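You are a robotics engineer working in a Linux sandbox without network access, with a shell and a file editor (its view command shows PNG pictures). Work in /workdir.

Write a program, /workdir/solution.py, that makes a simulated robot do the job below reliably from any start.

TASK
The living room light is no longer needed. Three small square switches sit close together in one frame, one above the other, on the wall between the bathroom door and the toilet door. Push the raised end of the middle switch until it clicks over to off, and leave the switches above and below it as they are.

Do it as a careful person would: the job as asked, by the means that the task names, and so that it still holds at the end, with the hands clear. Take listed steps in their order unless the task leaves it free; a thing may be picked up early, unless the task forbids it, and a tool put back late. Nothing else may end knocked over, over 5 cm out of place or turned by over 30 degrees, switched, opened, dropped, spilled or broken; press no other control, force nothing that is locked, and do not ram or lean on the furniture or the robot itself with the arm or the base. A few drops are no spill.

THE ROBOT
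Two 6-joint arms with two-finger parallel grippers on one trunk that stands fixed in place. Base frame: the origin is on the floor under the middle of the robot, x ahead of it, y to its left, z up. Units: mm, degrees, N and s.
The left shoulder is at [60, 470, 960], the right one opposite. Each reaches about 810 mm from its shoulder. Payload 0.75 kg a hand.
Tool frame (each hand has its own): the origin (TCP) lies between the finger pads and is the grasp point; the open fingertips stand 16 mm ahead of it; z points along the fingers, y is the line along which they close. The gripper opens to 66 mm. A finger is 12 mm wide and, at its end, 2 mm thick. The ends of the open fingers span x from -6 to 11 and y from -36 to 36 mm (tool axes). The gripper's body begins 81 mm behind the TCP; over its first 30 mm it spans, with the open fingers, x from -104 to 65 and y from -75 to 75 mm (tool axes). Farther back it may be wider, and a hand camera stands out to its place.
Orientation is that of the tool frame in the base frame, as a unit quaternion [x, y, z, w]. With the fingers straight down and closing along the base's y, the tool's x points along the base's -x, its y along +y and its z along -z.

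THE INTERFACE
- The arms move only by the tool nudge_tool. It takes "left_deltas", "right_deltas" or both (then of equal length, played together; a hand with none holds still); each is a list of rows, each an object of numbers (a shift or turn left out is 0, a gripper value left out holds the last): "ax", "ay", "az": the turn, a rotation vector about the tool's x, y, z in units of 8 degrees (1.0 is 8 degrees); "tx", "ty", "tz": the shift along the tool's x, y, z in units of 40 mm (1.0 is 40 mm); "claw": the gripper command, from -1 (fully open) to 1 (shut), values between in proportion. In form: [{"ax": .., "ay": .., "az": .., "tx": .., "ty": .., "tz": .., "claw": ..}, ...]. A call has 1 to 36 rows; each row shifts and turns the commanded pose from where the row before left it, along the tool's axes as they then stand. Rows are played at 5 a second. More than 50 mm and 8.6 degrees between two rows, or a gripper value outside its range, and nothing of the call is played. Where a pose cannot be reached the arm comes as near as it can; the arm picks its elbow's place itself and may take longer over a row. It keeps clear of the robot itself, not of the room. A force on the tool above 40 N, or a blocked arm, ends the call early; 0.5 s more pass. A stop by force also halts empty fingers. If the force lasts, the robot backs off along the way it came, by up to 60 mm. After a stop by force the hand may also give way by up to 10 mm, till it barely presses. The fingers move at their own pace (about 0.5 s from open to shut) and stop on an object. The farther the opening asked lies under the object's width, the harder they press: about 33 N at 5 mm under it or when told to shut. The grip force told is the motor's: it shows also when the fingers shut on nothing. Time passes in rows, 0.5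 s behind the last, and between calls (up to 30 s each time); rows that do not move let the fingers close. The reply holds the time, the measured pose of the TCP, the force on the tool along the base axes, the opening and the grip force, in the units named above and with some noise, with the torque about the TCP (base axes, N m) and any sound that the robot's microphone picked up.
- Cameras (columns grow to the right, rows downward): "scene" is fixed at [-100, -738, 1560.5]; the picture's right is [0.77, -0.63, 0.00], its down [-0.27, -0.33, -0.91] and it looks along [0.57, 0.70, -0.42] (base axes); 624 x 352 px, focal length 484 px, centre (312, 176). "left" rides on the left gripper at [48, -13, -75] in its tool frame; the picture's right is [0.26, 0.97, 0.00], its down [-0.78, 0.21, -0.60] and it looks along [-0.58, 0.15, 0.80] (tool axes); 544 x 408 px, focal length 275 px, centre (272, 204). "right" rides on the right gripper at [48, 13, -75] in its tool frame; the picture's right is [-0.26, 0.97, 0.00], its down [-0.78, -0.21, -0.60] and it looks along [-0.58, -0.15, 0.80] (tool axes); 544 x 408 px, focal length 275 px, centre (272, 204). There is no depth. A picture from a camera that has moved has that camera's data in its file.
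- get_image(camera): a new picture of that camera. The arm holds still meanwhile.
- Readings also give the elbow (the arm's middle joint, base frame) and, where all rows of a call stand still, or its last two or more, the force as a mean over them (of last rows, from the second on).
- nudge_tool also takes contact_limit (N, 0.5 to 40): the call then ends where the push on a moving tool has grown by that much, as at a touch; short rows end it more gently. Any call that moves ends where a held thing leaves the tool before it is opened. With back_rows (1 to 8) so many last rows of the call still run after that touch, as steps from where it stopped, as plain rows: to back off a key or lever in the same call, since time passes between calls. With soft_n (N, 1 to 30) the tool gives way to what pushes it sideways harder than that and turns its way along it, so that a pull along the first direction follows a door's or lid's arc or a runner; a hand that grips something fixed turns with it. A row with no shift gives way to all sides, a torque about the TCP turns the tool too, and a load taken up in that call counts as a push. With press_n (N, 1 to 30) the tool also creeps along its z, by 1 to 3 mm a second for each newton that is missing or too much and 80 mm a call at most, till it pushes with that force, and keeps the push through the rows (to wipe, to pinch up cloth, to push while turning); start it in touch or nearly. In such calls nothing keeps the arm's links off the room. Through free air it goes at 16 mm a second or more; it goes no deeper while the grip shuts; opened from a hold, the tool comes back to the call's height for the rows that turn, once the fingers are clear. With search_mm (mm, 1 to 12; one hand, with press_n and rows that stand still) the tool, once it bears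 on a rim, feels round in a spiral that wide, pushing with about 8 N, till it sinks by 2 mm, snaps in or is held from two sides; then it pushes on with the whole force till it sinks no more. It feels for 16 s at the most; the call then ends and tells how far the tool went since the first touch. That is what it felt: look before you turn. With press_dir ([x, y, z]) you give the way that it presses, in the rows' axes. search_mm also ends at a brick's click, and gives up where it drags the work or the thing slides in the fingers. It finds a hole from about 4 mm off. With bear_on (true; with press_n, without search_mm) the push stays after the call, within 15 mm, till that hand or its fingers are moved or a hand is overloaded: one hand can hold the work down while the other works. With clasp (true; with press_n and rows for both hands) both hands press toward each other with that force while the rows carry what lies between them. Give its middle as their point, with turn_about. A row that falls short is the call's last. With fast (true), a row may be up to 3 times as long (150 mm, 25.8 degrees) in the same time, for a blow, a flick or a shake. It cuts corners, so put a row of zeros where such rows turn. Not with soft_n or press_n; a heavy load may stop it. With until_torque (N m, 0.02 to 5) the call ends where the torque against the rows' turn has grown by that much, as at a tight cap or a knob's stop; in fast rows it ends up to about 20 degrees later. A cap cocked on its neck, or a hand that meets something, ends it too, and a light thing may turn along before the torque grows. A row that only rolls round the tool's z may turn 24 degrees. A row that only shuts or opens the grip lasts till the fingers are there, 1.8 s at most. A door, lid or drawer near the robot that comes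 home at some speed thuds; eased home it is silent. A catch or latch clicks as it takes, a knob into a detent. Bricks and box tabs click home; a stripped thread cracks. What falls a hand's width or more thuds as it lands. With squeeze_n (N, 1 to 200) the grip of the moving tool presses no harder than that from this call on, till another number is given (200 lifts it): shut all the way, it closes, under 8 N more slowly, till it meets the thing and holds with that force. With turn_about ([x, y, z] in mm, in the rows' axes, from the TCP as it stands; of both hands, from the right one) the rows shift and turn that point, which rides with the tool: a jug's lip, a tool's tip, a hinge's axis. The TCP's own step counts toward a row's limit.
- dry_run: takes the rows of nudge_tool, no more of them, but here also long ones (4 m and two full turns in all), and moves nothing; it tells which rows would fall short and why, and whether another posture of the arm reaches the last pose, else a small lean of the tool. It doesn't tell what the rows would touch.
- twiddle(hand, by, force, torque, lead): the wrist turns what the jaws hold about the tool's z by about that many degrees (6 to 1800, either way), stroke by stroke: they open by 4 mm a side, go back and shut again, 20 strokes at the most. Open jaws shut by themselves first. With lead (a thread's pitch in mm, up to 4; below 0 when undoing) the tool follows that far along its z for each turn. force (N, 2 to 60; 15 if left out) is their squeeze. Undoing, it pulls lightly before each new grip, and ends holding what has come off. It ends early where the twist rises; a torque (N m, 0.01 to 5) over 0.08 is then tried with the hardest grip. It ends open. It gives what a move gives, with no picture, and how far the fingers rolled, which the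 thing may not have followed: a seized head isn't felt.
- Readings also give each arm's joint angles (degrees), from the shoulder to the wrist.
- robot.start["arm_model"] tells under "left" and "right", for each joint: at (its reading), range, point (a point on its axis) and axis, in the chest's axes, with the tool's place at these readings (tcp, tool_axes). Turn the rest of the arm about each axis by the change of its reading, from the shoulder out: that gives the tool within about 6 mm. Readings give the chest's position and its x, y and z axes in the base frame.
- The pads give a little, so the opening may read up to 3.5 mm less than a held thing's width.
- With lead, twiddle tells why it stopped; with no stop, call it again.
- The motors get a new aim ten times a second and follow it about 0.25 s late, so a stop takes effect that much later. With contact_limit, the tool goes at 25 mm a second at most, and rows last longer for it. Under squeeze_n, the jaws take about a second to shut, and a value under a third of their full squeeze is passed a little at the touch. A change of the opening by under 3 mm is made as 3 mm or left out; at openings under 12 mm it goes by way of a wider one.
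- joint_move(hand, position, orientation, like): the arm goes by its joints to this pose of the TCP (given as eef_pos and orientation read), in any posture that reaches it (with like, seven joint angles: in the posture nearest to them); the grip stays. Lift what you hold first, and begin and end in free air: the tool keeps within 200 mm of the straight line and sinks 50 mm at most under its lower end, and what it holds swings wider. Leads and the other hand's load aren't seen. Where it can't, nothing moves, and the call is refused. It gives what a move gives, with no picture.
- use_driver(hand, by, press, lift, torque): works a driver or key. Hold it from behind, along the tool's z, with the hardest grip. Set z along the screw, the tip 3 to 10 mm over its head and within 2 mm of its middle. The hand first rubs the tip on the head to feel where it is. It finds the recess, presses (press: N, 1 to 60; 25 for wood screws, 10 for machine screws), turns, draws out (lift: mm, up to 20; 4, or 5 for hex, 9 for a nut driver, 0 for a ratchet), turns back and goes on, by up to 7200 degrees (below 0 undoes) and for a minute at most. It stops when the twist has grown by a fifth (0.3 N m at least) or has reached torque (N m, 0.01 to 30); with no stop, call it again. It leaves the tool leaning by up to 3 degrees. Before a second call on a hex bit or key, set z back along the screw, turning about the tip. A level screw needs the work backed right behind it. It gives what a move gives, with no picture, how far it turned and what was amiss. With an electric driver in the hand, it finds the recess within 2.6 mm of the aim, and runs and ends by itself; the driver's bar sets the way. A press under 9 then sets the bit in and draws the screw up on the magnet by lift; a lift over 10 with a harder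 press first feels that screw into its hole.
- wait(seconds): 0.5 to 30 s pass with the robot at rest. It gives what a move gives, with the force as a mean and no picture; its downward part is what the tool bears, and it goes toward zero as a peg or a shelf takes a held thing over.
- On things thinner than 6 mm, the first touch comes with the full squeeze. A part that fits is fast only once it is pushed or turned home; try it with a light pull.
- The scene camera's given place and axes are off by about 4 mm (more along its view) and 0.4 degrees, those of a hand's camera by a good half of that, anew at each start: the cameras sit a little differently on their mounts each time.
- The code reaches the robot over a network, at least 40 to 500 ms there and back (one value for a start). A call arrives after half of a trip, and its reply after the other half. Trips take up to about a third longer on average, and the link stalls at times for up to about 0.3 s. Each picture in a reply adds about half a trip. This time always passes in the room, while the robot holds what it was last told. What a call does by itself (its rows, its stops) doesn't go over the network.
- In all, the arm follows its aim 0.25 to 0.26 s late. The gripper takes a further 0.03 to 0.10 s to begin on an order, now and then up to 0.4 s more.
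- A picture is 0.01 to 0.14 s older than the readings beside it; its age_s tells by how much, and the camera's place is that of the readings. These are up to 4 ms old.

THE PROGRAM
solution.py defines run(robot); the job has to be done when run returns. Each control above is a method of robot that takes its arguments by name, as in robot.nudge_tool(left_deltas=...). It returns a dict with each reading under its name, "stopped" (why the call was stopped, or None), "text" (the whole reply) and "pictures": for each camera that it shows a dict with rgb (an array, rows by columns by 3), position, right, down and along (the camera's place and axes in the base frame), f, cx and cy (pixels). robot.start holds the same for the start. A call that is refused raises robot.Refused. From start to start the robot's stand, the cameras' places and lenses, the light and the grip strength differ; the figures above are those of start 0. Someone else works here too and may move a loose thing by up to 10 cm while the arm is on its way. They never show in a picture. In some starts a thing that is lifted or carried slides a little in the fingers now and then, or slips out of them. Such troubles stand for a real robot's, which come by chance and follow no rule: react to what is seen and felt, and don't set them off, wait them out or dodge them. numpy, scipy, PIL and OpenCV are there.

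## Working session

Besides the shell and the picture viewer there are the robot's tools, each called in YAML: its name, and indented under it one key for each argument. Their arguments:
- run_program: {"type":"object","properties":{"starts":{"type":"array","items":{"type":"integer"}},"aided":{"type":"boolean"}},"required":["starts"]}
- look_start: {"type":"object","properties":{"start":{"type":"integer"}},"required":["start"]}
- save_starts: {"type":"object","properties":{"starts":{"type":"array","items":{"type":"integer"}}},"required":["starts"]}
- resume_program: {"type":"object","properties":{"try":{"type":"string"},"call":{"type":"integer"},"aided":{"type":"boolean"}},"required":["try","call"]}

Start 0 reads:
time_s: 0.0
left_eef_pos: [300.5, 470.0, 1157.7]
left_orientation: [-0.001, 1.0, 0.001, -0.004]
left_force: [-0.1, -1.1, 0.1]
left_torque: [-0.01, -0.02, -0.01]
left_opening: 65.9
left_grip_force: 0.1
left_joint angles: [0.1, -19.2, 0.0, 90.8, -0.1, 108.9, 0.1]
left_elbow: [17.0, 469.9, 1263.1]
right_eef_pos: [300.3, -470.4, 1158.4]
right_orientation: [0.002, 1.0, -0.001, -0.004]
right_force: [0.6, -0.3, 0.6]
right_torque: [0.01, -0.04, -0.02]
right_opening: 65.9
right_grip_force: 0.1
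right_joint angles: [0.0, -19.3, 0.0, 90.8, -0.1, 108.9, 0.1]
right_elbow: [17.1, -470.0, 1263.0]
chest position: [-0.0, 0.0, 960.1]
chest axes: [[1.0, 0.0, 0.0], [0.0, 1.0, 0.0], [0.0, 0.0, 1.0]]
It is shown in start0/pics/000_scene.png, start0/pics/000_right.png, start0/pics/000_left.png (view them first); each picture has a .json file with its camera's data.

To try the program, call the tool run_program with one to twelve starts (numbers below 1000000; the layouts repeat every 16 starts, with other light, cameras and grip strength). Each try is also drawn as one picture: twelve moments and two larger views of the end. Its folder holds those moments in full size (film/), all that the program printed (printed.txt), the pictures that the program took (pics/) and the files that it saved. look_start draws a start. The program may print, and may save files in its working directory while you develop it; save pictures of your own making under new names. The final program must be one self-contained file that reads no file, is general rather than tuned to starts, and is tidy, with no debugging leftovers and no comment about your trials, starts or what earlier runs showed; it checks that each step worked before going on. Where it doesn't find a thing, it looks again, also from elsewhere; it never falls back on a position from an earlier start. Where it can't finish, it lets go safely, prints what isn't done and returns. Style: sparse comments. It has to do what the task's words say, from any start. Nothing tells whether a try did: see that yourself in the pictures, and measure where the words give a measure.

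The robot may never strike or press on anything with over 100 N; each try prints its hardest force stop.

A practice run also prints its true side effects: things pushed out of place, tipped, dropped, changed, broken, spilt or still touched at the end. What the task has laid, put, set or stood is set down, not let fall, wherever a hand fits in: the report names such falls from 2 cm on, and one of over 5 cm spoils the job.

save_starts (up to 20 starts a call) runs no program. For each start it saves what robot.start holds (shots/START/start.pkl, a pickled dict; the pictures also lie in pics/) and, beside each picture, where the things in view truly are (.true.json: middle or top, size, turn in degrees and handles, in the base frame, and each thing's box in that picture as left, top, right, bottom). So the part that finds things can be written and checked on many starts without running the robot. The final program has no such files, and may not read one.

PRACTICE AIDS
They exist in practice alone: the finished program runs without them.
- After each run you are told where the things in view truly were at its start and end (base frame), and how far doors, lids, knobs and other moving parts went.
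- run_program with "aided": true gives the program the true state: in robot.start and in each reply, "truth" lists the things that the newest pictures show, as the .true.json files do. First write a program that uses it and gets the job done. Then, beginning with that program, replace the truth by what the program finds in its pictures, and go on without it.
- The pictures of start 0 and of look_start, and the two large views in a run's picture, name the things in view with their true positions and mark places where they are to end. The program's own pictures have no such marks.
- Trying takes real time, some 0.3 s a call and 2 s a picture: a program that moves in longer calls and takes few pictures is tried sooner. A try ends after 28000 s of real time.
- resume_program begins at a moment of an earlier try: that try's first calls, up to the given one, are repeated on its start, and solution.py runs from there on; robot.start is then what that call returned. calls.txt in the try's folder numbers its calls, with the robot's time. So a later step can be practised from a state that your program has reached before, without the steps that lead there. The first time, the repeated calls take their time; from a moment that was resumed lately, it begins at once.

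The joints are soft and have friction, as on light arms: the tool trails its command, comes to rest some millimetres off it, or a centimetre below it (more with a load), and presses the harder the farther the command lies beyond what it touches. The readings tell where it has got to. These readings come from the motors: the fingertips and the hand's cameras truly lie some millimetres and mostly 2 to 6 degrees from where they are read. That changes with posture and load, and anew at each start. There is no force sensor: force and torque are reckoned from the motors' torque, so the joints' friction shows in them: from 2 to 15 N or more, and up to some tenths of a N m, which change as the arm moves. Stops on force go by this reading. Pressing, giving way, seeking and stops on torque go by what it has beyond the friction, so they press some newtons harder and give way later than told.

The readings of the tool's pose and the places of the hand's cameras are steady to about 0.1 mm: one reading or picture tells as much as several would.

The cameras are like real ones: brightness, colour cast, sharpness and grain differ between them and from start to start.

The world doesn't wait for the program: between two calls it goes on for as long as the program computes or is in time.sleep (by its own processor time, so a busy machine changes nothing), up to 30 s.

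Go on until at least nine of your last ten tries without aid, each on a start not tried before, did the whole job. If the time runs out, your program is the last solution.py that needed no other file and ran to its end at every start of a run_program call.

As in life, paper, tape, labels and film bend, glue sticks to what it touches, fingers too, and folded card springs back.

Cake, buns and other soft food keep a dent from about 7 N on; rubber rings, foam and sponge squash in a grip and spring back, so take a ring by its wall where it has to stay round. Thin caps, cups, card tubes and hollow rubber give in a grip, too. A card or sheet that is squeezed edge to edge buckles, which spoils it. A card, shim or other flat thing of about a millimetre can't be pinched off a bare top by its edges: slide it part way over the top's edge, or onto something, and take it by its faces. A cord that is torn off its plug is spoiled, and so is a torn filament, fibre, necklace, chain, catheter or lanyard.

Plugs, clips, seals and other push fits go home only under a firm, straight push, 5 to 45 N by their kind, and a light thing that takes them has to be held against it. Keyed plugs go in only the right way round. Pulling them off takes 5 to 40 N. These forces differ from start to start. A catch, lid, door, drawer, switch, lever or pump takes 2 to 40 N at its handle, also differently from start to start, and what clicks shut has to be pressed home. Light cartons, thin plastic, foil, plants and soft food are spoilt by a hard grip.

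```bash
cd /workdir; ls -laR . | head -50; cat start0/pics/*.json
```

```text
.:
total 16
drwxr-xr-x  4 agent agent 4096 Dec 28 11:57 .
drwxr-xr-x 22 root  root  4096 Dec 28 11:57 ..
drwxr-xr-x  2 agent agent 4096 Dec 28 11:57 pics
drwxr-xr-x  3 agent agent 4096 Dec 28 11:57 start0

./pics:
total 8
drwxr-xr-x 2 agent agent 4096 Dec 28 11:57 .
drwxr-xr-x 4 agent agent 4096 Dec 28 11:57 ..

./start0:
total 12
drwxr-xr-x 3 agent agent 4096 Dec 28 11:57 .
drwxr-xr-x 4 agent agent 4096 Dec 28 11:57 ..
drwxr-xr-x 2 agent agent 4096 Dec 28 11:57 pics

./start0/pics:
total 840
drwxr-xr-x 2 agent agent   4096 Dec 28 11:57 .
drwxr-xr-x 3 agent agent   4096 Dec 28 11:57 ..
-rw-r--r-- 1 agent agent    195 Jan  1  1970 000_left.json
-rw-r--r-- 1 agent agent 304196 Jan  1  1970 000_left.png
-rw-r--r-- 1 agent agent    199 Jan  1  1970 000_right.json
-rw-r--r-- 1 agent agent 252705 Jan  1  1970 000_right.png
-rw-r--r-- 1 agent agent    198 Jan  1  1970 000_scene.json
-rw-r--r-- 1 agent agent 276457 Jan  1  1970 000_scene.png
{"position": [253.0, 456.8, 1233.9], "right": [-0.2576, 0.9663, 0.0046], "down": [0.7805, 0.2053, 0.5906], "along": [0.5697, 0.1556, -0.807], "f": 274.6, "cx": 272.0, "cy": 204.0, "age_s": 0.037}{"position": [253.7, -457.4, 1233.5], "right": [0.2601, 0.9656, -0.0021], "down": [0.7789, -0.2086, 0.5914], "along": [0.5707, -0.1554, -0.8063], "f": 274.6, "cx": 272.0, "cy": 204.0, "age_s": 0.035}{"position": [-100.0, -738.0, 1560.5], "right": [0.7749, -0.6321, 0.0], "down": [-0.2665, -0.3267, -0.9068], "along": [0.5732, 0.7026, -0.4216], "f": 483.6, "cx": 312.0, "cy": 176.0, "age_s": 0.033}
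```

View /workdir/start0/pics/000_scene.png

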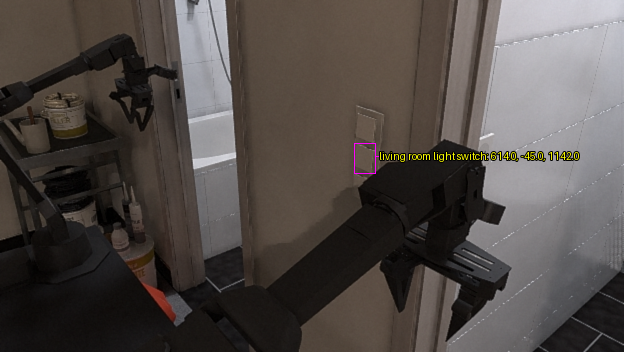

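View /workdir/start0/pics/000_right.png

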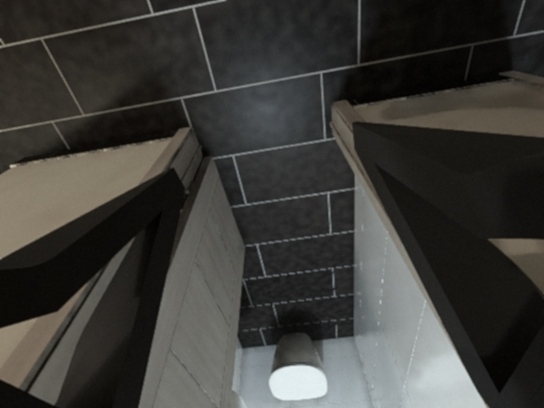

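View /workdir/start0/pics/000_left.png

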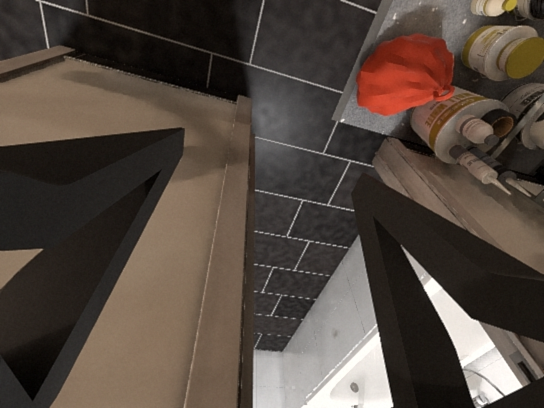

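save_starts:
  starts: [0,1,2,3,4,5,6,7,8,9,10,11,12,13,14,15]

```text
shots/0: start.pkl, pics/000_scene.true.json, pics/000_right.true.json, pics/000_left.true.json
shots/1: start.pkl, pics/000_scene.true.json, pics/000_right.true.json, pics/000_left.true.json
shots/2: start.pkl, pics/000_scene.true.json, pics/000_right.true.json, pics/000_left.true.json
shots/3: start.pkl, pics/000_scene.true.json, pics/000_right.true.json, pics/000_left.true.json
shots/4: start.pkl, pics/000_scene.true.json, pics/000_right.true.json, pics/000_left.true.json
shots/5: start.pkl, pics/000_scene.true.json, pics/000_right.true.json, pics/000_left.true.json
shots/6: start.pkl, pics/000_scene.true.json, pics/000_right.true.json, pics/000_left.true.json
shots/7: start.pkl, pics/000_scene.true.json, pics/000_right.true.json, pics/000_left.true.json
shots/8: start.pkl, pics/000_scene.true.json, pics/000_right.true.json, pics/000_left.true.json
shots/9: start.pkl, pics/000_scene.true.json, pics/000_right.true.json, pics/000_left.true.json
shots/10: start.pkl, pics/000_scene.true.json, pics/000_right.true.json, pics/000_left.true.json
shots/11: start.pkl, pics/000_scene.true.json, pics/000_right.true.json, pics/000_left.true.json
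shots/12: start.pkl, pics/000_scene.true.json, pics/000_right.true.json, pics/000_left.true.json
shots/13: start.pkl, pics/000_scene.true.json, pics/000_right.true.json, pics/000_left.true.json
shots/14: start.pkl, pics/000_scene.true.json, pics/000_right.true.json, pics/000_left.true.json
shots/15: start.pkl, pics/000_scene.true.json, pics/000_right.true.json, pics/000_left.true.json
```

```bash
cd /workdir; ls -R shots | head -40; cat shots/0/pics/*.true.json; nproc; python -c "import cv2, scipy; print(cv2.__version__, scipy.__version__)"
```

```text
shots:
0
1
10
11
12
13
14
15
2
3
4
5
6
7
8
9

shots/0:
pics
start.pkl

shots/0/pics:
000_left.json
000_left.png
000_left.true.json
000_right.json
000_right.png
000_right.true.json
000_scene.json
000_scene.png
000_scene.true.json

shots/1:
pics
start.pkl

shots/1/pics:
000_left.json
000_left.png
{"time_s": 0.0, "things": [{"name": "living room light switch", "centre": [614.0, -45.0, 1142.0], "handles": [[612.0, -45.0, 1158.0]], "moves": "turns", "axis": [0.0, 1.0, 0.0], "pivot": [614.0, -45.0, 1142.0], "now": 4.5, "shut_open": [-4.0, 4.0]}]}{"time_s": 0.0, "things": [{"name": "living room light switch", "centre": [614.0, -45.0, 1142.0], "handles": [[612.0, -45.0, 1158.0]], "moves": "turns", "axis": [0.0, 1.0, 0.0], "pivot": [614.0, -45.0, 1142.0], "now": 4.5, "shut_open": [-4.0, 4.0]}]}{"time_s": 0.0, "things": [{"name": "living room light switch", "centre": [614.0, -45.0, 1142.0], "handles": [[612.0, -45.0, 1158.0]], "moves": "turns", "axis": [0.0, 1.0, 0.0], "pivot": [614.0, -45.0, 1142.0], "now": 4.5, "shut_open": [-4.0, 4.0], "box": [354, 143, 375, 173]}]}2
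4.12.0 1.16.1
```

```bash
cd /workdir; for i in $(seq 0 15); do echo -n "$i "; cat shots/$i/pics/000_scene.true.json; echo; cat shots/$i/pics/000_scene.json; echo; done
python -c "
import pickle,numpy as np
d=pickle.load(open('shots/0/start.pkl','rb'))
for k,v in d.items():
    if k=='pictures':
        for c,p in v.items(): print(c,{a:(b.shape if hasattr(b,'shape') and a=='rgb' else b) for a,b in p.items()})
    else: print(k,v)
from PIL import Image
ims=[Image.open(f'shots/{i}/pics/000_scene.png') for i in range(16)]
print([i.size for i in ims])
for h in range(2):
    W=Image.new('RGB',(624*2,352*4))
    for i in range(8): W.paste(ims[h*8+i],((i%2)*624,(i//2)*352))
    W.save(f'/tmp/m{h}.png')
"
```

```text
0 {"time_s": 0.0, "things": [{"name": "living room light switch", "centre": [614.0, -45.0, 1142.0], "handles": [[612.0, -45.0, 1158.0]], "moves": "turns", "axis": [0.0, 1.0, 0.0], "pivot": [614.0, -45.0, 1142.0], "now": 4.5, "shut_open": [-4.0, 4.0], "box": [354, 143, 375, 173]}]}
{"position": [-100.0, -738.0, 1560.5], "right": [0.7749, -0.6321, 0.0], "down": [-0.2665, -0.3267, -0.9068], "along": [0.5732, 0.7026, -0.4216], "f": 483.6, "cx": 312.0, "cy": 176.0, "age_s": 0.033}
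1 {"time_s": 0.0, "things": [{"name": "living room light switch", "centre": [514.0, 5.0, 1142.0], "handles": [[512.0, 5.0, 1158.0]], "moves": "turns", "axis": [0.0, 1.0, 0.0], "pivot": [515.0, 5.0, 1142.0], "now": 4.5, "shut_open": [-4.0, 4.0], "box": [321, 177, 340, 205]}]}
{"position": [-208.5, -741.6, 1456.5], "right": [0.7489, -0.6627, 0.0], "down": [-0.1776, -0.2007, -0.9634], "along": [0.6385, 0.7215, -0.268], "f": 483.6, "cx": 312.0, "cy": 176.0, "age_s": 0.111}
2 {"time_s": 0.0, "things": [{"name": "living room light switch", "centre": [564.0, 5.0, 1142.0], "handles": [[562.0, 5.0, 1158.0]], "moves": "turns", "axis": [0.0, 1.0, 0.0], "pivot": [565.0, 5.0, 1142.0], "now": 4.5, "shut_open": [-4.0, 4.0], "box": [266, 166, 286, 195]}]}
{"position": [-197.7, 717.3, 1482.2], "right": [-0.7404, -0.6721, 0.0], "down": [-0.2073, 0.2283, -0.9513], "along": [0.6394, -0.7043, -0.3084], "f": 483.6, "cx": 312.0, "cy": 176.0, "age_s": 0.1}
3 {"time_s": 0.0, "things": [{"name": "living room light switch", "centre": [614.0, -45.0, 1142.0], "handles": [[612.0, -45.0, 1158.0]], "moves": "turns", "axis": [0.0, 1.0, 0.0], "pivot": [614.0, -45.0, 1142.0], "now": 4.5, "shut_open": [-4.0, 4.0], "box": [377, 151, 393, 174]}]}
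{"position": [-250.6, -981.1, 1799.4], "right": [0.8408, -0.5413, 0.0], "down": [-0.2661, -0.4133, -0.8709], "along": [0.4714, 0.7322, -0.4915], "f": 483.6, "cx": 312.0, "cy": 176.0, "age_s": 0.023}
4 {"time_s": 0.0, "things": [{"name": "living room light switch", "centre": [514.0, 5.0, 1142.0], "handles": [[512.0, 5.0, 1158.0]], "moves": "turns", "axis": [0.0, 1.0, 0.0], "pivot": [515.0, 5.0, 1142.0], "now": 4.5, "shut_open": [-4.0, 4.0], "box": [281, 162, 297, 184]}]}
{"position": [-481.4, 880.5, 1748.5], "right": [-0.7034, -0.7108, 0.0], "down": [-0.2981, 0.295, -0.9078], "along": [0.6453, -0.6386, -0.4194], "f": 483.6, "cx": 312.0, "cy": 176.0, "age_s": 0.02}
5 {"time_s": 0.0, "things": [{"name": "living room light switch", "centre": [564.0, 5.0, 1142.0], "handles": [[562.0, 5.0, 1158.0]], "moves": "turns", "axis": [0.0, 1.0, 0.0], "pivot": [565.0, 5.0, 1142.0], "now": 4.5, "shut_open": [-4.0, 4.0], "box": [326, 154, 346, 183]}]}
{"position": [-161.0, -723.4, 1530.3], "right": [0.744, -0.6682, 0.0], "down": [-0.2471, -0.2752, -0.9291], "along": [0.6208, 0.6913, -0.3698], "f": 483.6, "cx": 312.0, "cy": 176.0, "age_s": 0.044}
6 {"time_s": 0.0, "things": [{"name": "living room light switch", "centre": [614.0, -45.0, 1142.0], "handles": [[612.0, -45.0, 1158.0]], "moves": "turns", "axis": [0.0, 1.0, 0.0], "pivot": [614.0, -45.0, 1142.0], "now": 4.5, "shut_open": [-4.0, 4.0], "box": [353, 164, 376, 192]}]}
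{"position": [-282.6, -579.7, 1528.7], "right": [0.6019, -0.7986, 0.0], "down": [-0.2837, -0.2138, -0.9348], "along": [0.7465, 0.5626, -0.3552], "f": 483.6, "cx": 312.0, "cy": 176.0, "age_s": 0.039}
7 {"time_s": 0.0, "things": [{"name": "living room light switch", "centre": [514.0, 5.0, 1142.0], "handles": [[512.0, 5.0, 1158.0]], "moves": "turns", "axis": [0.0, 1.0, 0.0], "pivot": [515.0, 5.0, 1142.0], "now": 4.5, "shut_open": [-4.0, 4.0], "box": [333, 156, 348, 179]}]}
{"position": [-359.4, -956.0, 1798.5], "right": [0.7865, -0.6177, 0.0], "down": [-0.2904, -0.3697, -0.8826], "along": [0.5451, 0.6941, -0.4701], "f": 483.6, "cx": 312.0, "cy": 176.0, "age_s": 0.093}
8 {"time_s": 0.0, "things": [{"name": "living room light switch", "centre": [564.0, 5.0, 1142.0], "handles": [[562.0, 5.0, 1158.0]], "moves": "turns", "axis": [0.0, 1.0, 0.0], "pivot": [565.0, 5.0, 1142.0], "now": 4.5, "shut_open": [-4.0, 4.0], "box": [261, 139, 281, 168]}]}
{"position": [-180.5, 684.1, 1611.6], "right": [-0.7392, -0.6735, 0.0], "down": [-0.3113, 0.3417, -0.8868], "along": [0.5972, -0.6555, -0.4622], "f": 483.6, "cx": 312.0, "cy": 176.0, "age_s": 0.038}
9 {"time_s": 0.0, "things": [{"name": "living room light switch", "centre": [614.0, -45.0, 1142.0], "handles": [[612.0, -45.0, 1158.0]], "moves": "turns", "axis": [0.0, 1.0, 0.0], "pivot": [614.0, -45.0, 1142.0], "now": 4.5, "shut_open": [-4.0, 4.0], "box": [220, 148, 233, 178]}]}
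{"position": [288.8, 905.2, 1535.4], "right": [-0.9912, -0.1321, 0.0], "down": [-0.0537, 0.4034, -0.9135], "along": [0.1206, -0.9055, -0.4069], "f": 458.5, "cx": 312.0, "cy": 176.0, "age_s": 0.113}
10 {"time_s": 0.0, "things": [{"name": "living room light switch", "centre": [514.0, 5.0, 1142.0], "handles": [[512.0, 5.0, 1158.0]], "moves": "turns", "axis": [0.0, 1.0, 0.0], "pivot": [515.0, 5.0, 1142.0], "now": 4.5, "shut_open": [-4.0, 4.0], "box": [339, 156, 353, 179]}]}
{"position": [-275.7, -1030.7, 1753.5], "right": [0.8388, -0.5445, 0.0], "down": [-0.2397, -0.3693, -0.8979], "along": [0.4889, 0.7531, -0.4403], "f": 483.6, "cx": 312.0, "cy": 176.0, "age_s": 0.123}
11 {"time_s": 0.0, "things": [{"name": "living room light switch", "centre": [564.0, 5.0, 1142.0], "handles": [[562.0, 5.0, 1158.0]], "moves": "turns", "axis": [0.0, 1.0, 0.0], "pivot": [565.0, 5.0, 1142.0], "now": 4.5, "shut_open": [-4.0, 4.0], "box": [265, 141, 285, 170]}]}
{"position": [-199.0, 671.4, 1600.5], "right": [-0.7203, -0.6936, 0.0], "down": [-0.3095, 0.3214, -0.8949], "along": [0.6207, -0.6446, -0.4462], "f": 483.6, "cx": 312.0, "cy": 176.0, "age_s": 0.085}
12 {"time_s": 0.0, "things": [{"name": "living room light switch", "centre": [614.0, -45.0, 1142.0], "handles": [[612.0, -45.0, 1158.0]], "moves": "turns", "axis": [0.0, 1.0, 0.0], "pivot": [614.0, -45.0, 1142.0], "now": 4.5, "shut_open": [-4.0, 4.0], "box": [219, 146, 232, 176]}]}
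{"position": [294.1, 907.5, 1533.2], "right": [-0.992, -0.1264, 0.0], "down": [-0.051, 0.4005, -0.9149], "along": [0.1156, -0.9075, -0.4037], "f": 460.3, "cx": 312.0, "cy": 176.0, "age_s": 0.014}
13 {"time_s": 0.0, "things": [{"name": "living room light switch", "centre": [514.0, 5.0, 1142.0], "handles": [[512.0, 5.0, 1158.0]], "moves": "turns", "axis": [0.0, 1.0, 0.0], "pivot": [515.0, 5.0, 1142.0], "now": 4.5, "shut_open": [-4.0, 4.0], "box": [405, 160, 417, 194]}]}
{"position": [304.4, -911.0, 1490.3], "right": [0.9999, -0.0163, 0.0], "down": [-0.0058, -0.3542, -0.9352], "along": [0.0152, 0.935, -0.3542], "f": 483.6, "cx": 312.0, "cy": 176.0, "age_s": 0.048}
14 {"time_s": 0.0, "things": [{"name": "living room light switch", "centre": [564.0, 5.0, 1142.0], "handles": [[562.0, 5.0, 1158.0]], "moves": "turns", "axis": [0.0, 1.0, 0.0], "pivot": [565.0, 5.0, 1142.0], "now": 4.5, "shut_open": [-4.0, 4.0], "box": [265, 177, 286, 204]}]}
{"position": [-227.4, 706.1, 1420.0], "right": [-0.7135, -0.7007, 0.0], "down": [-0.1586, 0.1615, -0.974], "along": [0.6825, -0.6949, -0.2263], "f": 483.6, "cx": 312.0, "cy": 176.0, "age_s": 0.079}
15 {"time_s": 0.0, "things": [{"name": "living room light switch", "centre": [564.0, 5.0, 1142.0], "handles": [[562.0, 5.0, 1158.0]], "moves": "turns", "axis": [0.0, 1.0, 0.0], "pivot": [565.0, 5.0, 1142.0], "now": 4.5, "shut_open": [-4.0, 4.0], "box": [395, 149, 407, 181]}]}
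{"position": [290.8, -895.1, 1557.3], "right": [0.9966, -0.0828, 0.0], "down": [-0.0363, -0.437, -0.8987], "along": [0.0744, 0.8957, -0.4385], "f": 452.9, "cx": 312.0, "cy": 176.0, "age_s": 0.08}
stopped None
text time_s: 0.0
left_eef_pos: [300.5, 470.0, 1157.7]
left_orientation: [-0.001, 1.0, 0.001, -0.004]
left_force: [-0.1, -1.1, 0.1]
left_torque: [-0.01, -0.02, -0.01]
left_opening: 65.9
left_grip_force: 0.1
left_joint angles: [0.1, -19.2, 0.0, 90.8, -0.1, 108.9, 0.1]
left_elbow: [17.0, 469.9, 1263.1]
right_eef_pos: [300.3, -470.4, 1158.4]
right_orientation: [0.002, 1.0, -0.001, -0.004]
right_force: [0.6, -0.3, 0.6]
right_torque: [0.01, -0.04, -0.02]
right_opening: 65.9
right_grip_force: 0.1
right_joint angles: [0.0, -19.3, 0.0, 90.8, -0.1, 108.9, 0.1]
right_elbow: [17.1, -470.0, 1263.0]
chest position: [-0.0, 0.0, 960.1]
chest axes: [[1.0, 0.0, 0.0], [0.0, 1.0, 0.0], [0.0, 0.0, 1.0]]
time_s 0.0
left_eef_pos [300.5, 470.0, 1157.7]
left_orientation [-0.001, 1.0, 0.001, -0.004]
left_force [-0.1, -1.1, 0.1]
left_torque [-0.01, -0.02, -0.01]
left_opening 65.9
left_grip_force 0.1
left_joint angles [0.1, -19.2, 0.0, 90.8, -0.1, 108.9, 0.1]
left_elbow [17.0, 469.9, 1263.1]
right_eef_pos [300.3, -470.4, 1158.4]
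right_orientation [0.002, 1.0, -0.001, -0.004]
right_force [0.6, -0.3, 0.6]
right_torque [0.01, -0.04, -0.02]
right_opening 65.9
right_grip_force 0.1
right_joint angles [0.0, -19.3, 0.0, 90.8, -0.1, 108.9, 0.1]
right_elbow [17.1, -470.0, 1263.0]
chest position [-0.0, 0.0, 960.1]
chest axes [[1.0, 0.0, 0.0], [0.0, 1.0, 0.0], [0.0, 0.0, 1.0]]
scene {'position': array([-100. , -738. , 1560.5]), 'right': array([ 0.7749, -0.6321,  0.    ]), 'down': array([-0.2665, -0.3267, -0.9068]), 'along': array([ 0.5732,  0.7026, -0.4216]), 'f': 483.6, 'cx': 312.0, 'cy': 176.0, 'age_s': 0.033, 'rgb': (352, 624, 3)}
right {'position': array([ 253.7, -457.4, 1233.5]), 'right': array([ 0.2601,  0.9656, -0.0021]), 'down': array([ 0.7789, -0.2086,  0.5914]), 'along': array([ 0.5707, -0.1554, -0.8063]), 'f': 274.6, 'cx': 272.0, 'cy': 204.0, 'age_s': 0.035, 'rgb': (408, 544, 3)}
left {'position': array([ 253. ,  456.8, 1233.9]), 'right': array([-0.2576,  0.9663,  0.0046]), 'down': array([0.7805, 0.2053, 0.5906]), 'along': array([ 0.5697,  0.1556, -0.807 ]), 'f': 274.6, 'cx': 272.0, 'cy': 204.0, 'age_s': 0.037, 'rgb': (408, 544, 3)}
arm_model {'left': {'at': [0.06, -19.22, 0.0, 90.82, -0.07, 108.9, 0.09], 'range': [[-175.0, 175.0], [-104.0, 70.0], [0.0, 0.0], [2.0, 178.0], [-175.0, 175.0], [-105.0, 126.0], [-175.0, 175.0]], 'point': [[60.0, 470.0, -48.1], [60.0, 470.0, 0.0], [60.0, 470.0, 0.0], [17.5, 470.0, 302.9], [207.3, 469.8, 366.0], [302.2, 469.7, 397.5], [301.2, 469.9, 292.8]], 'axis': [[0.0, 0.0, -1.0], [0.0011, 1.0, 0.0], [0.0, 0.0, 0.0], [0.0011, 1.0, 0.0], [-0.9489, 0.001, -0.3156], [0.0006, 1.0, 0.0012], [0.0089, -0.0012, 1.0]], 'slides': [False, False, False, False, False, False, False], 'tcp': [300.5, 470.0, 197.8], 'tool_axes': [[-1.0, -0.0016, 0.0081], [-0.0016, 1.0, 0.0012], [-0.0081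, 0.0012, -1.0]]}, 'right': {'at': [-0.02, -19.28, 0.0, 90.75, -0.1, 108.94, 0.14], 'range': [[-175.0, 175.0], [-104.0, 70.0], [0.0, 0.0], [2.0, 178.0], [-175.0, 175.0], [-105.0, 126.0], [-175.0, 175.0]], 'point': [[60.0, -470.0, -48.0], [60.0, -470.0, 0.0], [60.0, -470.0, 0.0], [17.1, -470.0, 302.8], [206.8, -470.0, 366.4], [301.6, -470.1, 398.2], [300.8, -470.2, 293.4]], 'axis': [[0.0, 0.0, 1.0], [0.0003, 1.0, 0.0], [0.0, 0.0, 0.0], [0.0003, 1.0, 0.0], [0.9482, -0.0003, 0.3178], [0.0009, 1.0, -0.0016], [-0.0073, -0.0016, -1.0]], 'slides': [False, False, False, False, False, False, False], 'tcp': [300.2, -470.4, 198.4], 'tool_axes': [[-1.0, 0.0041, 0.0064], [0.0041, 1.0, -0.0017], [-0.0065, -0.0016, -1.0]]}}
[(624, 352), (624, 352), (624, 352), (624, 352), (624, 352), (624, 352), (624, 352), (624, 352), (624, 352), (624, 352), (624, 352), (624, 352), (624, 352), (624, 352), (624, 352), (624, 352)]
```

View /tmp/m0.png

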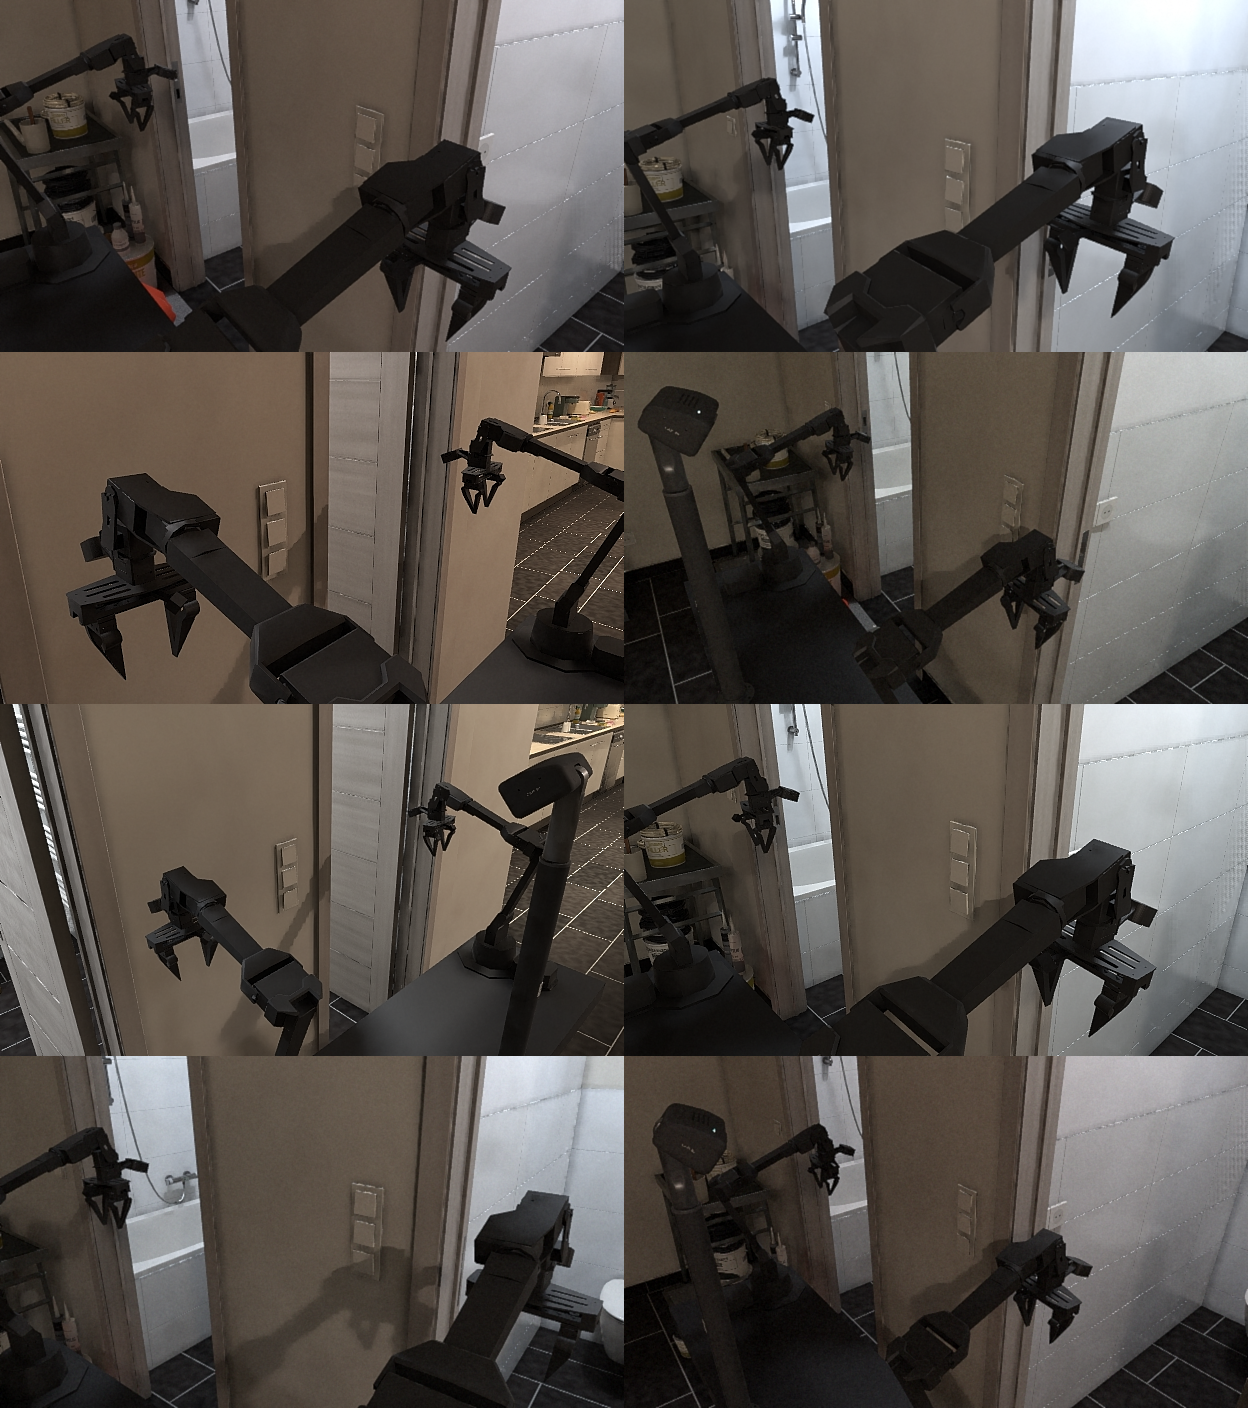

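View /tmp/m1.png

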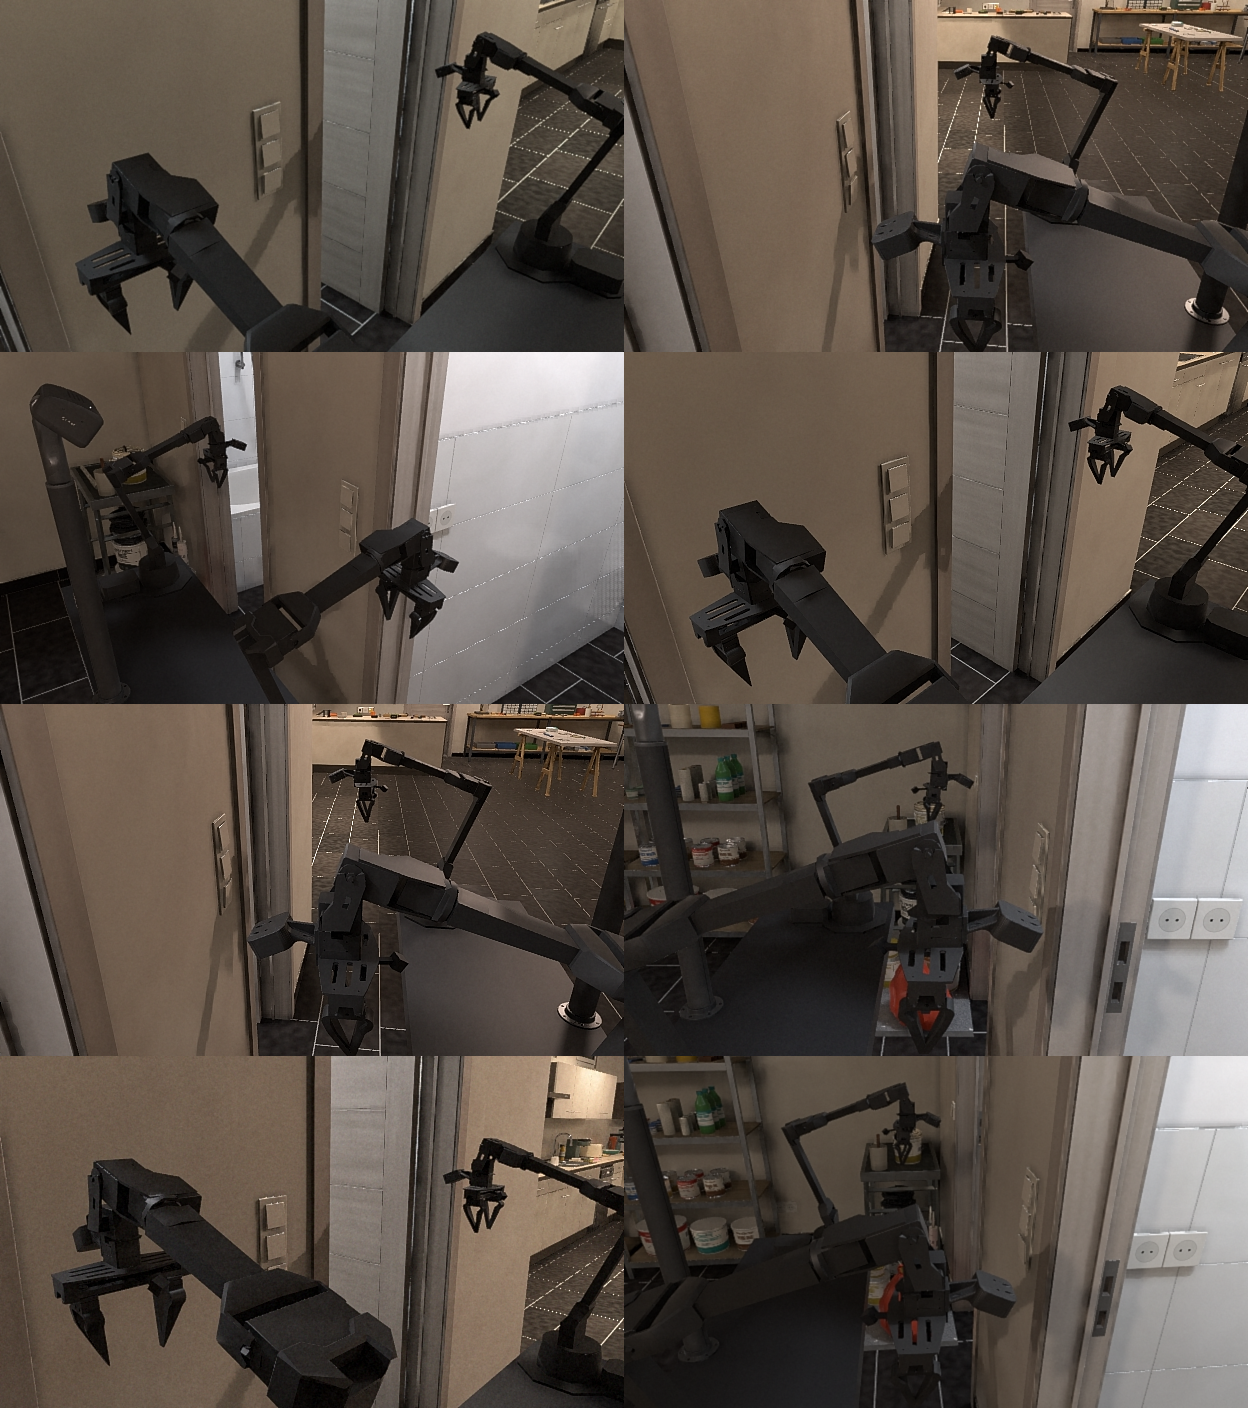

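```bash
cd /workdir; python -c "
import json,numpy as np
from PIL import Image
W=Image.new('RGB',(8*200,2*520))
for i in range(16):
    im=Image.open(f'shots/{i}/pics/000_scene.png')
    b=json.load(open(f'shots/{i}/pics/000_scene.true.json'))['things'][0]['box']
    cx,cy=(b[0]+b[2])//2,(b[1]+b[3])//2
    c=np.array(im.crop((cx-25,cy-65,cx+25,cy+65)).resize((200,520),Image.BICUBIC)).astype(float)
    c=np.clip(c*130/np.median(c),0,255).astype('uint8')
    W.paste(Image.fromarray(c),((i%8)*200,(i//8)*520))
W.save('/tmp/z.png')
"
python - <<'E'
import pickle
for i in range(16):
    d=pickle.load(open(f'/workdir/shots/{i}/start.pkl','rb'))
    print(i,d['left_eef_pos'],d['right_eef_pos'],d['chest position'],d['pictures']['right']['f'],d['pictures']['left']['f'])
E
```

```text
0 [300.5, 470.0, 1157.7] [300.3, -470.4, 1158.4] [-0.0, 0.0, 960.1] 274.6 274.6
1 [300.5, 469.6, 1158.6] [300.3, -470.3, 1158.3] [-0.3, -0.1, 960.1] 274.6 274.6
2 [299.9, 469.8, 1158.2] [300.6, -470.0, 1158.1] [0.0, 0.1, 960.0] 274.6 274.6
3 [300.0, 470.5, 1158.5] [300.2, -469.7, 1158.5] [-0.3, -0.1, 959.9] 274.6 274.6
4 [300.4, 470.3, 1158.5] [300.5, -470.2, 1158.8] [0.0, -0.1, 960.0] 274.6 274.6
5 [300.3, 469.8, 1158.2] [300.4, -470.2, 1158.1] [0.0, 0.0, 960.0] 274.6 274.6
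6 [300.3, 470.2, 1157.9] [300.2, -470.1, 1158.0] [0.0, -0.0, 960.1] 274.6 274.6
7 [300.4, 469.8, 1157.8] [300.3, -469.6, 1158.2] [0.0, -0.2, 960.0] 274.6 274.6
8 [300.3, 469.5, 1158.0] [300.5, -469.6, 1158.1] [0.1, -0.0, 960.0] 274.6 274.6
9 [300.6, 470.7, 1157.4] [300.8, -469.8, 1158.3] [0.1, 0.1, 959.9] 274.6 274.6
10 [300.4, 470.5, 1158.1] [300.7, -470.4, 1158.0] [0.0, 0.0, 959.9] 274.6 274.6
11 [300.6, 470.1, 1158.4] [300.7, -469.7, 1158.7] [0.1, 0.1, 960.0] 274.6 274.6
12 [300.2, 469.8, 1158.5] [300.4, -470.5, 1158.3] [-0.1, 0.0, 960.0] 274.6 274.6
13 [300.7, 470.7, 1157.6] [300.3, -470.1, 1158.1] [-0.1, 0.1, 959.9] 274.6 274.6
14 [300.3, 470.5, 1157.7] [300.3, -470.4, 1158.5] [-0.2, -0.1, 959.9] 274.6 274.6
15 [300.0, 469.9, 1158.3] [300.6, -469.9, 1158.0] [-0.0, -0.1, 959.8] 274.6 274.6
```

View /tmp/z.png

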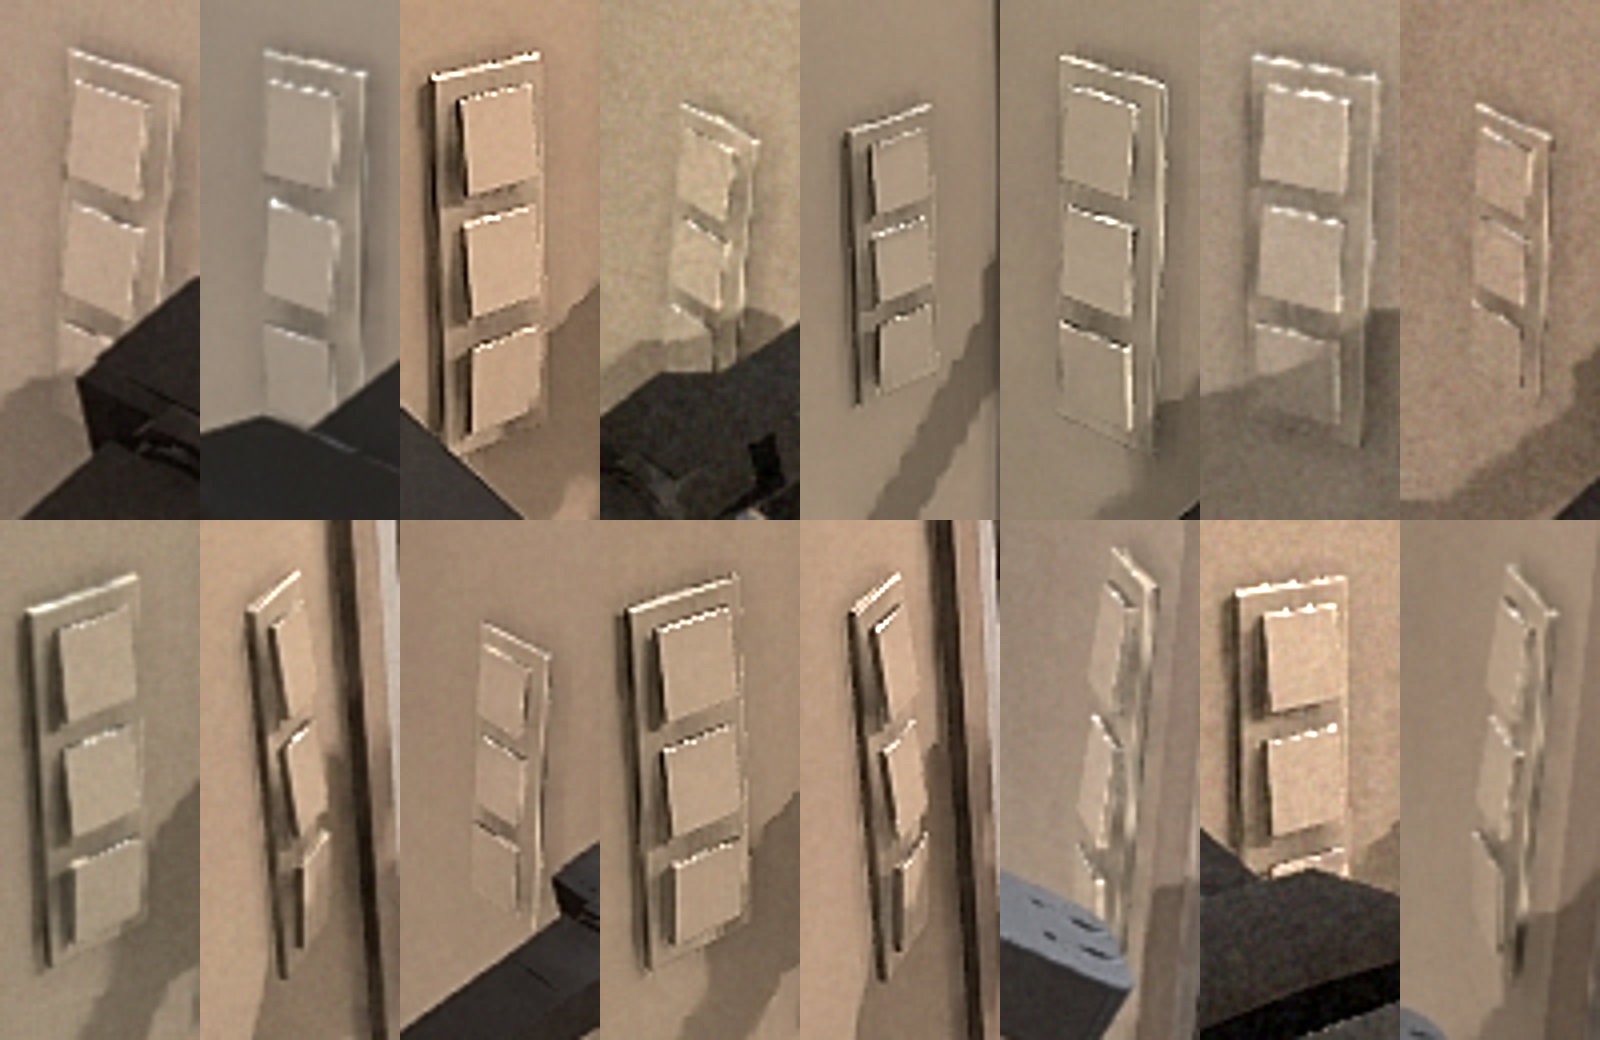

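```bash
mkdir -p /workdir/dev; cd /workdir; cat > solution.py <<'E'
import numpy as np, pickle
from scipy.spatial.transform import Rotation as Rot

def rows_to(p0,R0,p1,R1,step=35.,ang=7.,claw=None):
    rv=Rot.from_matrix(R0.T@R1).as_rotvec()
    n=int(max(1,np.ceil(np.linalg.norm(p1-p0)/step),np.ceil(np.degrees(np.linalg.norm(rv))/ang)))
    rows=[];R=R0
    for i in range(n):
        t=R.T@(p1-p0)/n/40; a=np.degrees(rv)/n/8
        r=dict(tx=t[0],ty=t[1],tz=t[2],ax=a[0],ay=a[1],az=a[2])
        r={k:float(v) for k,v in r.items()}
        if claw is not None: r['claw']=claw
        rows.append(r); R=R@Rot.from_rotvec(rv/n).as_matrix()
    return rows

def run(robot):
    s=robot.start
    print(s.get('truth'))
    c=np.array(s['truth'][0]['centre'])
    st={'p':np.array(s['right_eef_pos']),'R':Rot.from_quat(s['right_orientation']).as_matrix()}
    log=[]
    def go(p,R,claw=None,**k):
        p=np.array(p,float)
        rows=rows_to(st['p'],st['R'],p,R,claw=claw)
        print('DRY',robot.dry_run(right_deltas=rows)['text'])
        r=robot.nudge_tool(right_deltas=rows,**k)
        st['p'],st['R']=p,R
        Rm=Rot.from_quat(r['right_orientation']).as_matrix()
        print('cmd',p,'got',r['right_eef_pos'],np.degrees(Rot.from_matrix(Rm@R.T).as_rotvec()).round(1),r['right_joint angles'],r['right_force'],r['stopped'],list(r.get('pictures',{})))
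        g=robot.get_image(camera='right')
        log.append((r,g))
        return r
    def frame(z,x):
        z=np.array(z,float);z/=np.linalg.norm(z);x=np.array(x,float);x-=z*(x@z);x/=np.linalg.norm(x)
        return np.c_[x,np.cross(z,x),z]
    r=go([330,-150,1150],frame([1,0,-.7],[0,0,-1]))
    print(r['text'])
    go([330,-50,1150],frame([1,0,-.7],[0,0,-1]))
    go(c+[-150,0,-14],frame([1,0,0],[0,0,-1]))
    go(c+[-150,0,-14],frame([1,0,0],[0,1,0]))
    go(c+[-150,0,-14],frame([1,0,0],[0,1,0]),claw=1.)
    go(c+[-90,0,-14],frame([1,0,0],[0,1,0]))
    go(c+[-50,0,-14],frame([1,0,0],[0,1,0]))
    go(c+[-90,0,-14],frame([1,0,0],[0,1,0]))
    go(c+[-90,0,-14],frame([1,0,0],[0,0,-1]))
    go(c+[-50,0,-14],frame([1,0,0],[0,0,-1]))
    go(c+[-90,0,-14],frame([1,0,0],[0,0,-1]))
    go(c+[-90,0,-14],frame([1,0,0],[0,-1,0]))
    r=go(c+[-50,0,-14],frame([1,0,0],[0,-1,0]))
    print(log[-1][1]['text'])
    pickle.dump(log,open('log.pkl','wb'))
E
```

```text
(no output)
```

run_program:
  starts: [0]
  aided: true

```text
start 0: the program ran to its end; ended at 29 s after 39 calls; force stops 0; side effects: none; picture: runs/002_start0/film.png
truly, at the start (base frame, mm): living room light switch middle [614.0, -45.0, 1142.0], turned to 4.5 degrees (shut -4.0, open 4.0)
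truly, at the end (base frame, mm): living room light switch middle [614.0, -45.0, 1142.0], turned to 4.5 degrees (shut -4.0, open 4.0); toilet fan switch middle [614.0, -45.0, 1071.0], turned to -4.5 degrees (shut -4.0, open 4.0); toilet room light switch middle [614.0, -45.0, 1213.0], turned to 4.5 degrees (shut -4.0, open 4.0)
truly, parts that move: living room light switch turns from -4 (shut) to 4 (open) degrees: 4.5 at the start, 4.5 to 4.5 on the way, 4.5 at the end; toilet room light switch turns from -4 (shut) to 4 (open) degrees: 4.5 at the start, 4.5 to 4.5 on the way, 4.5 at the end; toilet fan switch turns from -4 (shut) to 4 (open) degrees: -4.5 at the start, -4.5 to -4.5 on the way, -4.5 at the end
0.22, 0.19, -0.24]
right_opening: 65.9
right_grip_force: 0.0
right_joint angles: [71.8, -4.4, 0.0, 94.8, -53.6, 75.6, 79.1]
right_elbow: [70.9, -435.9, 1264.0]
right joints allow a turn about the tool's z of: [90.0, -250.0]
chest position: [-0.0, 0.0, 960.1]
chest axes: [[1.0, 0.0, 0.0], [0.0, 1.0, 0.0], [0.0, 0.0, 1.0]]
DRY every row is in reach
cmd [ 330.  -50. 1150.] got [328.7, -49.9, 1145.7] [-0.6 -0.4 -0.1] [76.1, 15.1, 0.0, 70.1, -54.0, 81.8, 77.6] [-3.2, -18.4, -8.8] None []
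DRY every row is in reach
cmd [ 464.  -45. 1128.] got [463.6, -45.6, 1127.3] [-0.6 -0.  -0.2] [64.4, 25.3, 0.0, 79.9, -97.1, 65.5, 106.1] [-2.8, -2.5, 2.5] None []
DRY right hand would fall short: row 11, 12, 13 (row 11: joint 6 at its end (1 is at the shoulder); short by 1.0 mm and 7.0 degrees; another posture of the arm reaches the last pose)
cmd [ 464.  -45. 1128.] got [464.1, -44.6, 1125.2] [-21.5  -0.1  -0.1] [64.4, 25.5, 0.0, 79.9, -97.2, 65.4, 175.5] [-7.0, -15.5, -1.6] None []
DRY every row is in reach
cmd [ 464.  -45. 1128.] got [464.2, -44.5, 1125.4] [-21.3   0.1  -0.1] [64.4, 25.6, 0.0, 79.7, -97.0, 65.4, 175.4] [-6.5, -16.0, -1.3] None []
DRY every row is in reach
cmd [ 524.  -45. 1128.] got [521.5, -44.4, 1126.7] [-21.2   0.2  -0.2] [58.4, 31.2, 0.0, 70.1, -96.6, 59.3, 171.8] [-12.3, -18.0, -3.0] None []
DRY every row is in reach
cmd [ 564.  -45. 1128.] got [562.7, -44.2, 1125.6] [-21.2   0.3  -0.2] [54.6, 36.4, 0.0, 61.2, -95.0, 55.2, 167.8] [-15.2, -18.2, -4.2] None []
DRY every row is in reach
cmd [ 524.  -45. 1128.] got [528.7, -37.7, 1104.3] [-22.8   1.4   0.2] [58.1, 33.9, 0.0, 68.9, -96.2, 58.7, 171.3] [14.1, 21.7, -1.6] None []
DRY every row is in reach
cmd [ 524.  -45. 1128.] got [527.3, -38.5, 1104.0] [-22.4   1.2   0.1] [58.2, 33.8, 0.0, 69.4, -96.6, 59.0, 82.1] [11.8, 17.9, -1.4] None []
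DRY every row is in reach
cmd [ 564.  -45. 1128.] got [561.4, -44.2, 1124.9] [-21.2   0.2  -0.2] [54.7, 36.2, 0.0, 61.7, -95.4, 55.4, 78.3] [-15.0, -19.6, -2.5] None []
DRY every row is in reach
cmd [ 524.  -45. 1128.] got [529.4, -36.4, 1103.7] [-22.8   1.3   0.2] [58.1, 34.3, 0.0, 68.4, -96.3, 58.8, 81.2] [15.0, 20.7, -0.9] None []
DRY every row is in reach
cmd [ 524.  -45. 1128.] got [527.6, -38.5, 1105.1] [-22.4   1.2   0.1] [58.2, 33.7, 0.0, 69.2, -96.5, 59.0, -8.1] [7.1, 10.2, -2.7] None []
DRY every row is in reach
cmd [ 564.  -45. 1128.] got [562.3, -44.7, 1126.8] [-21.5   0.1  -0.3] [54.7, 36.2, 0.0, 61.4, -95.2, 55.4, -12.2] [-14.7, -20.3, -3.8] None []
taken
```

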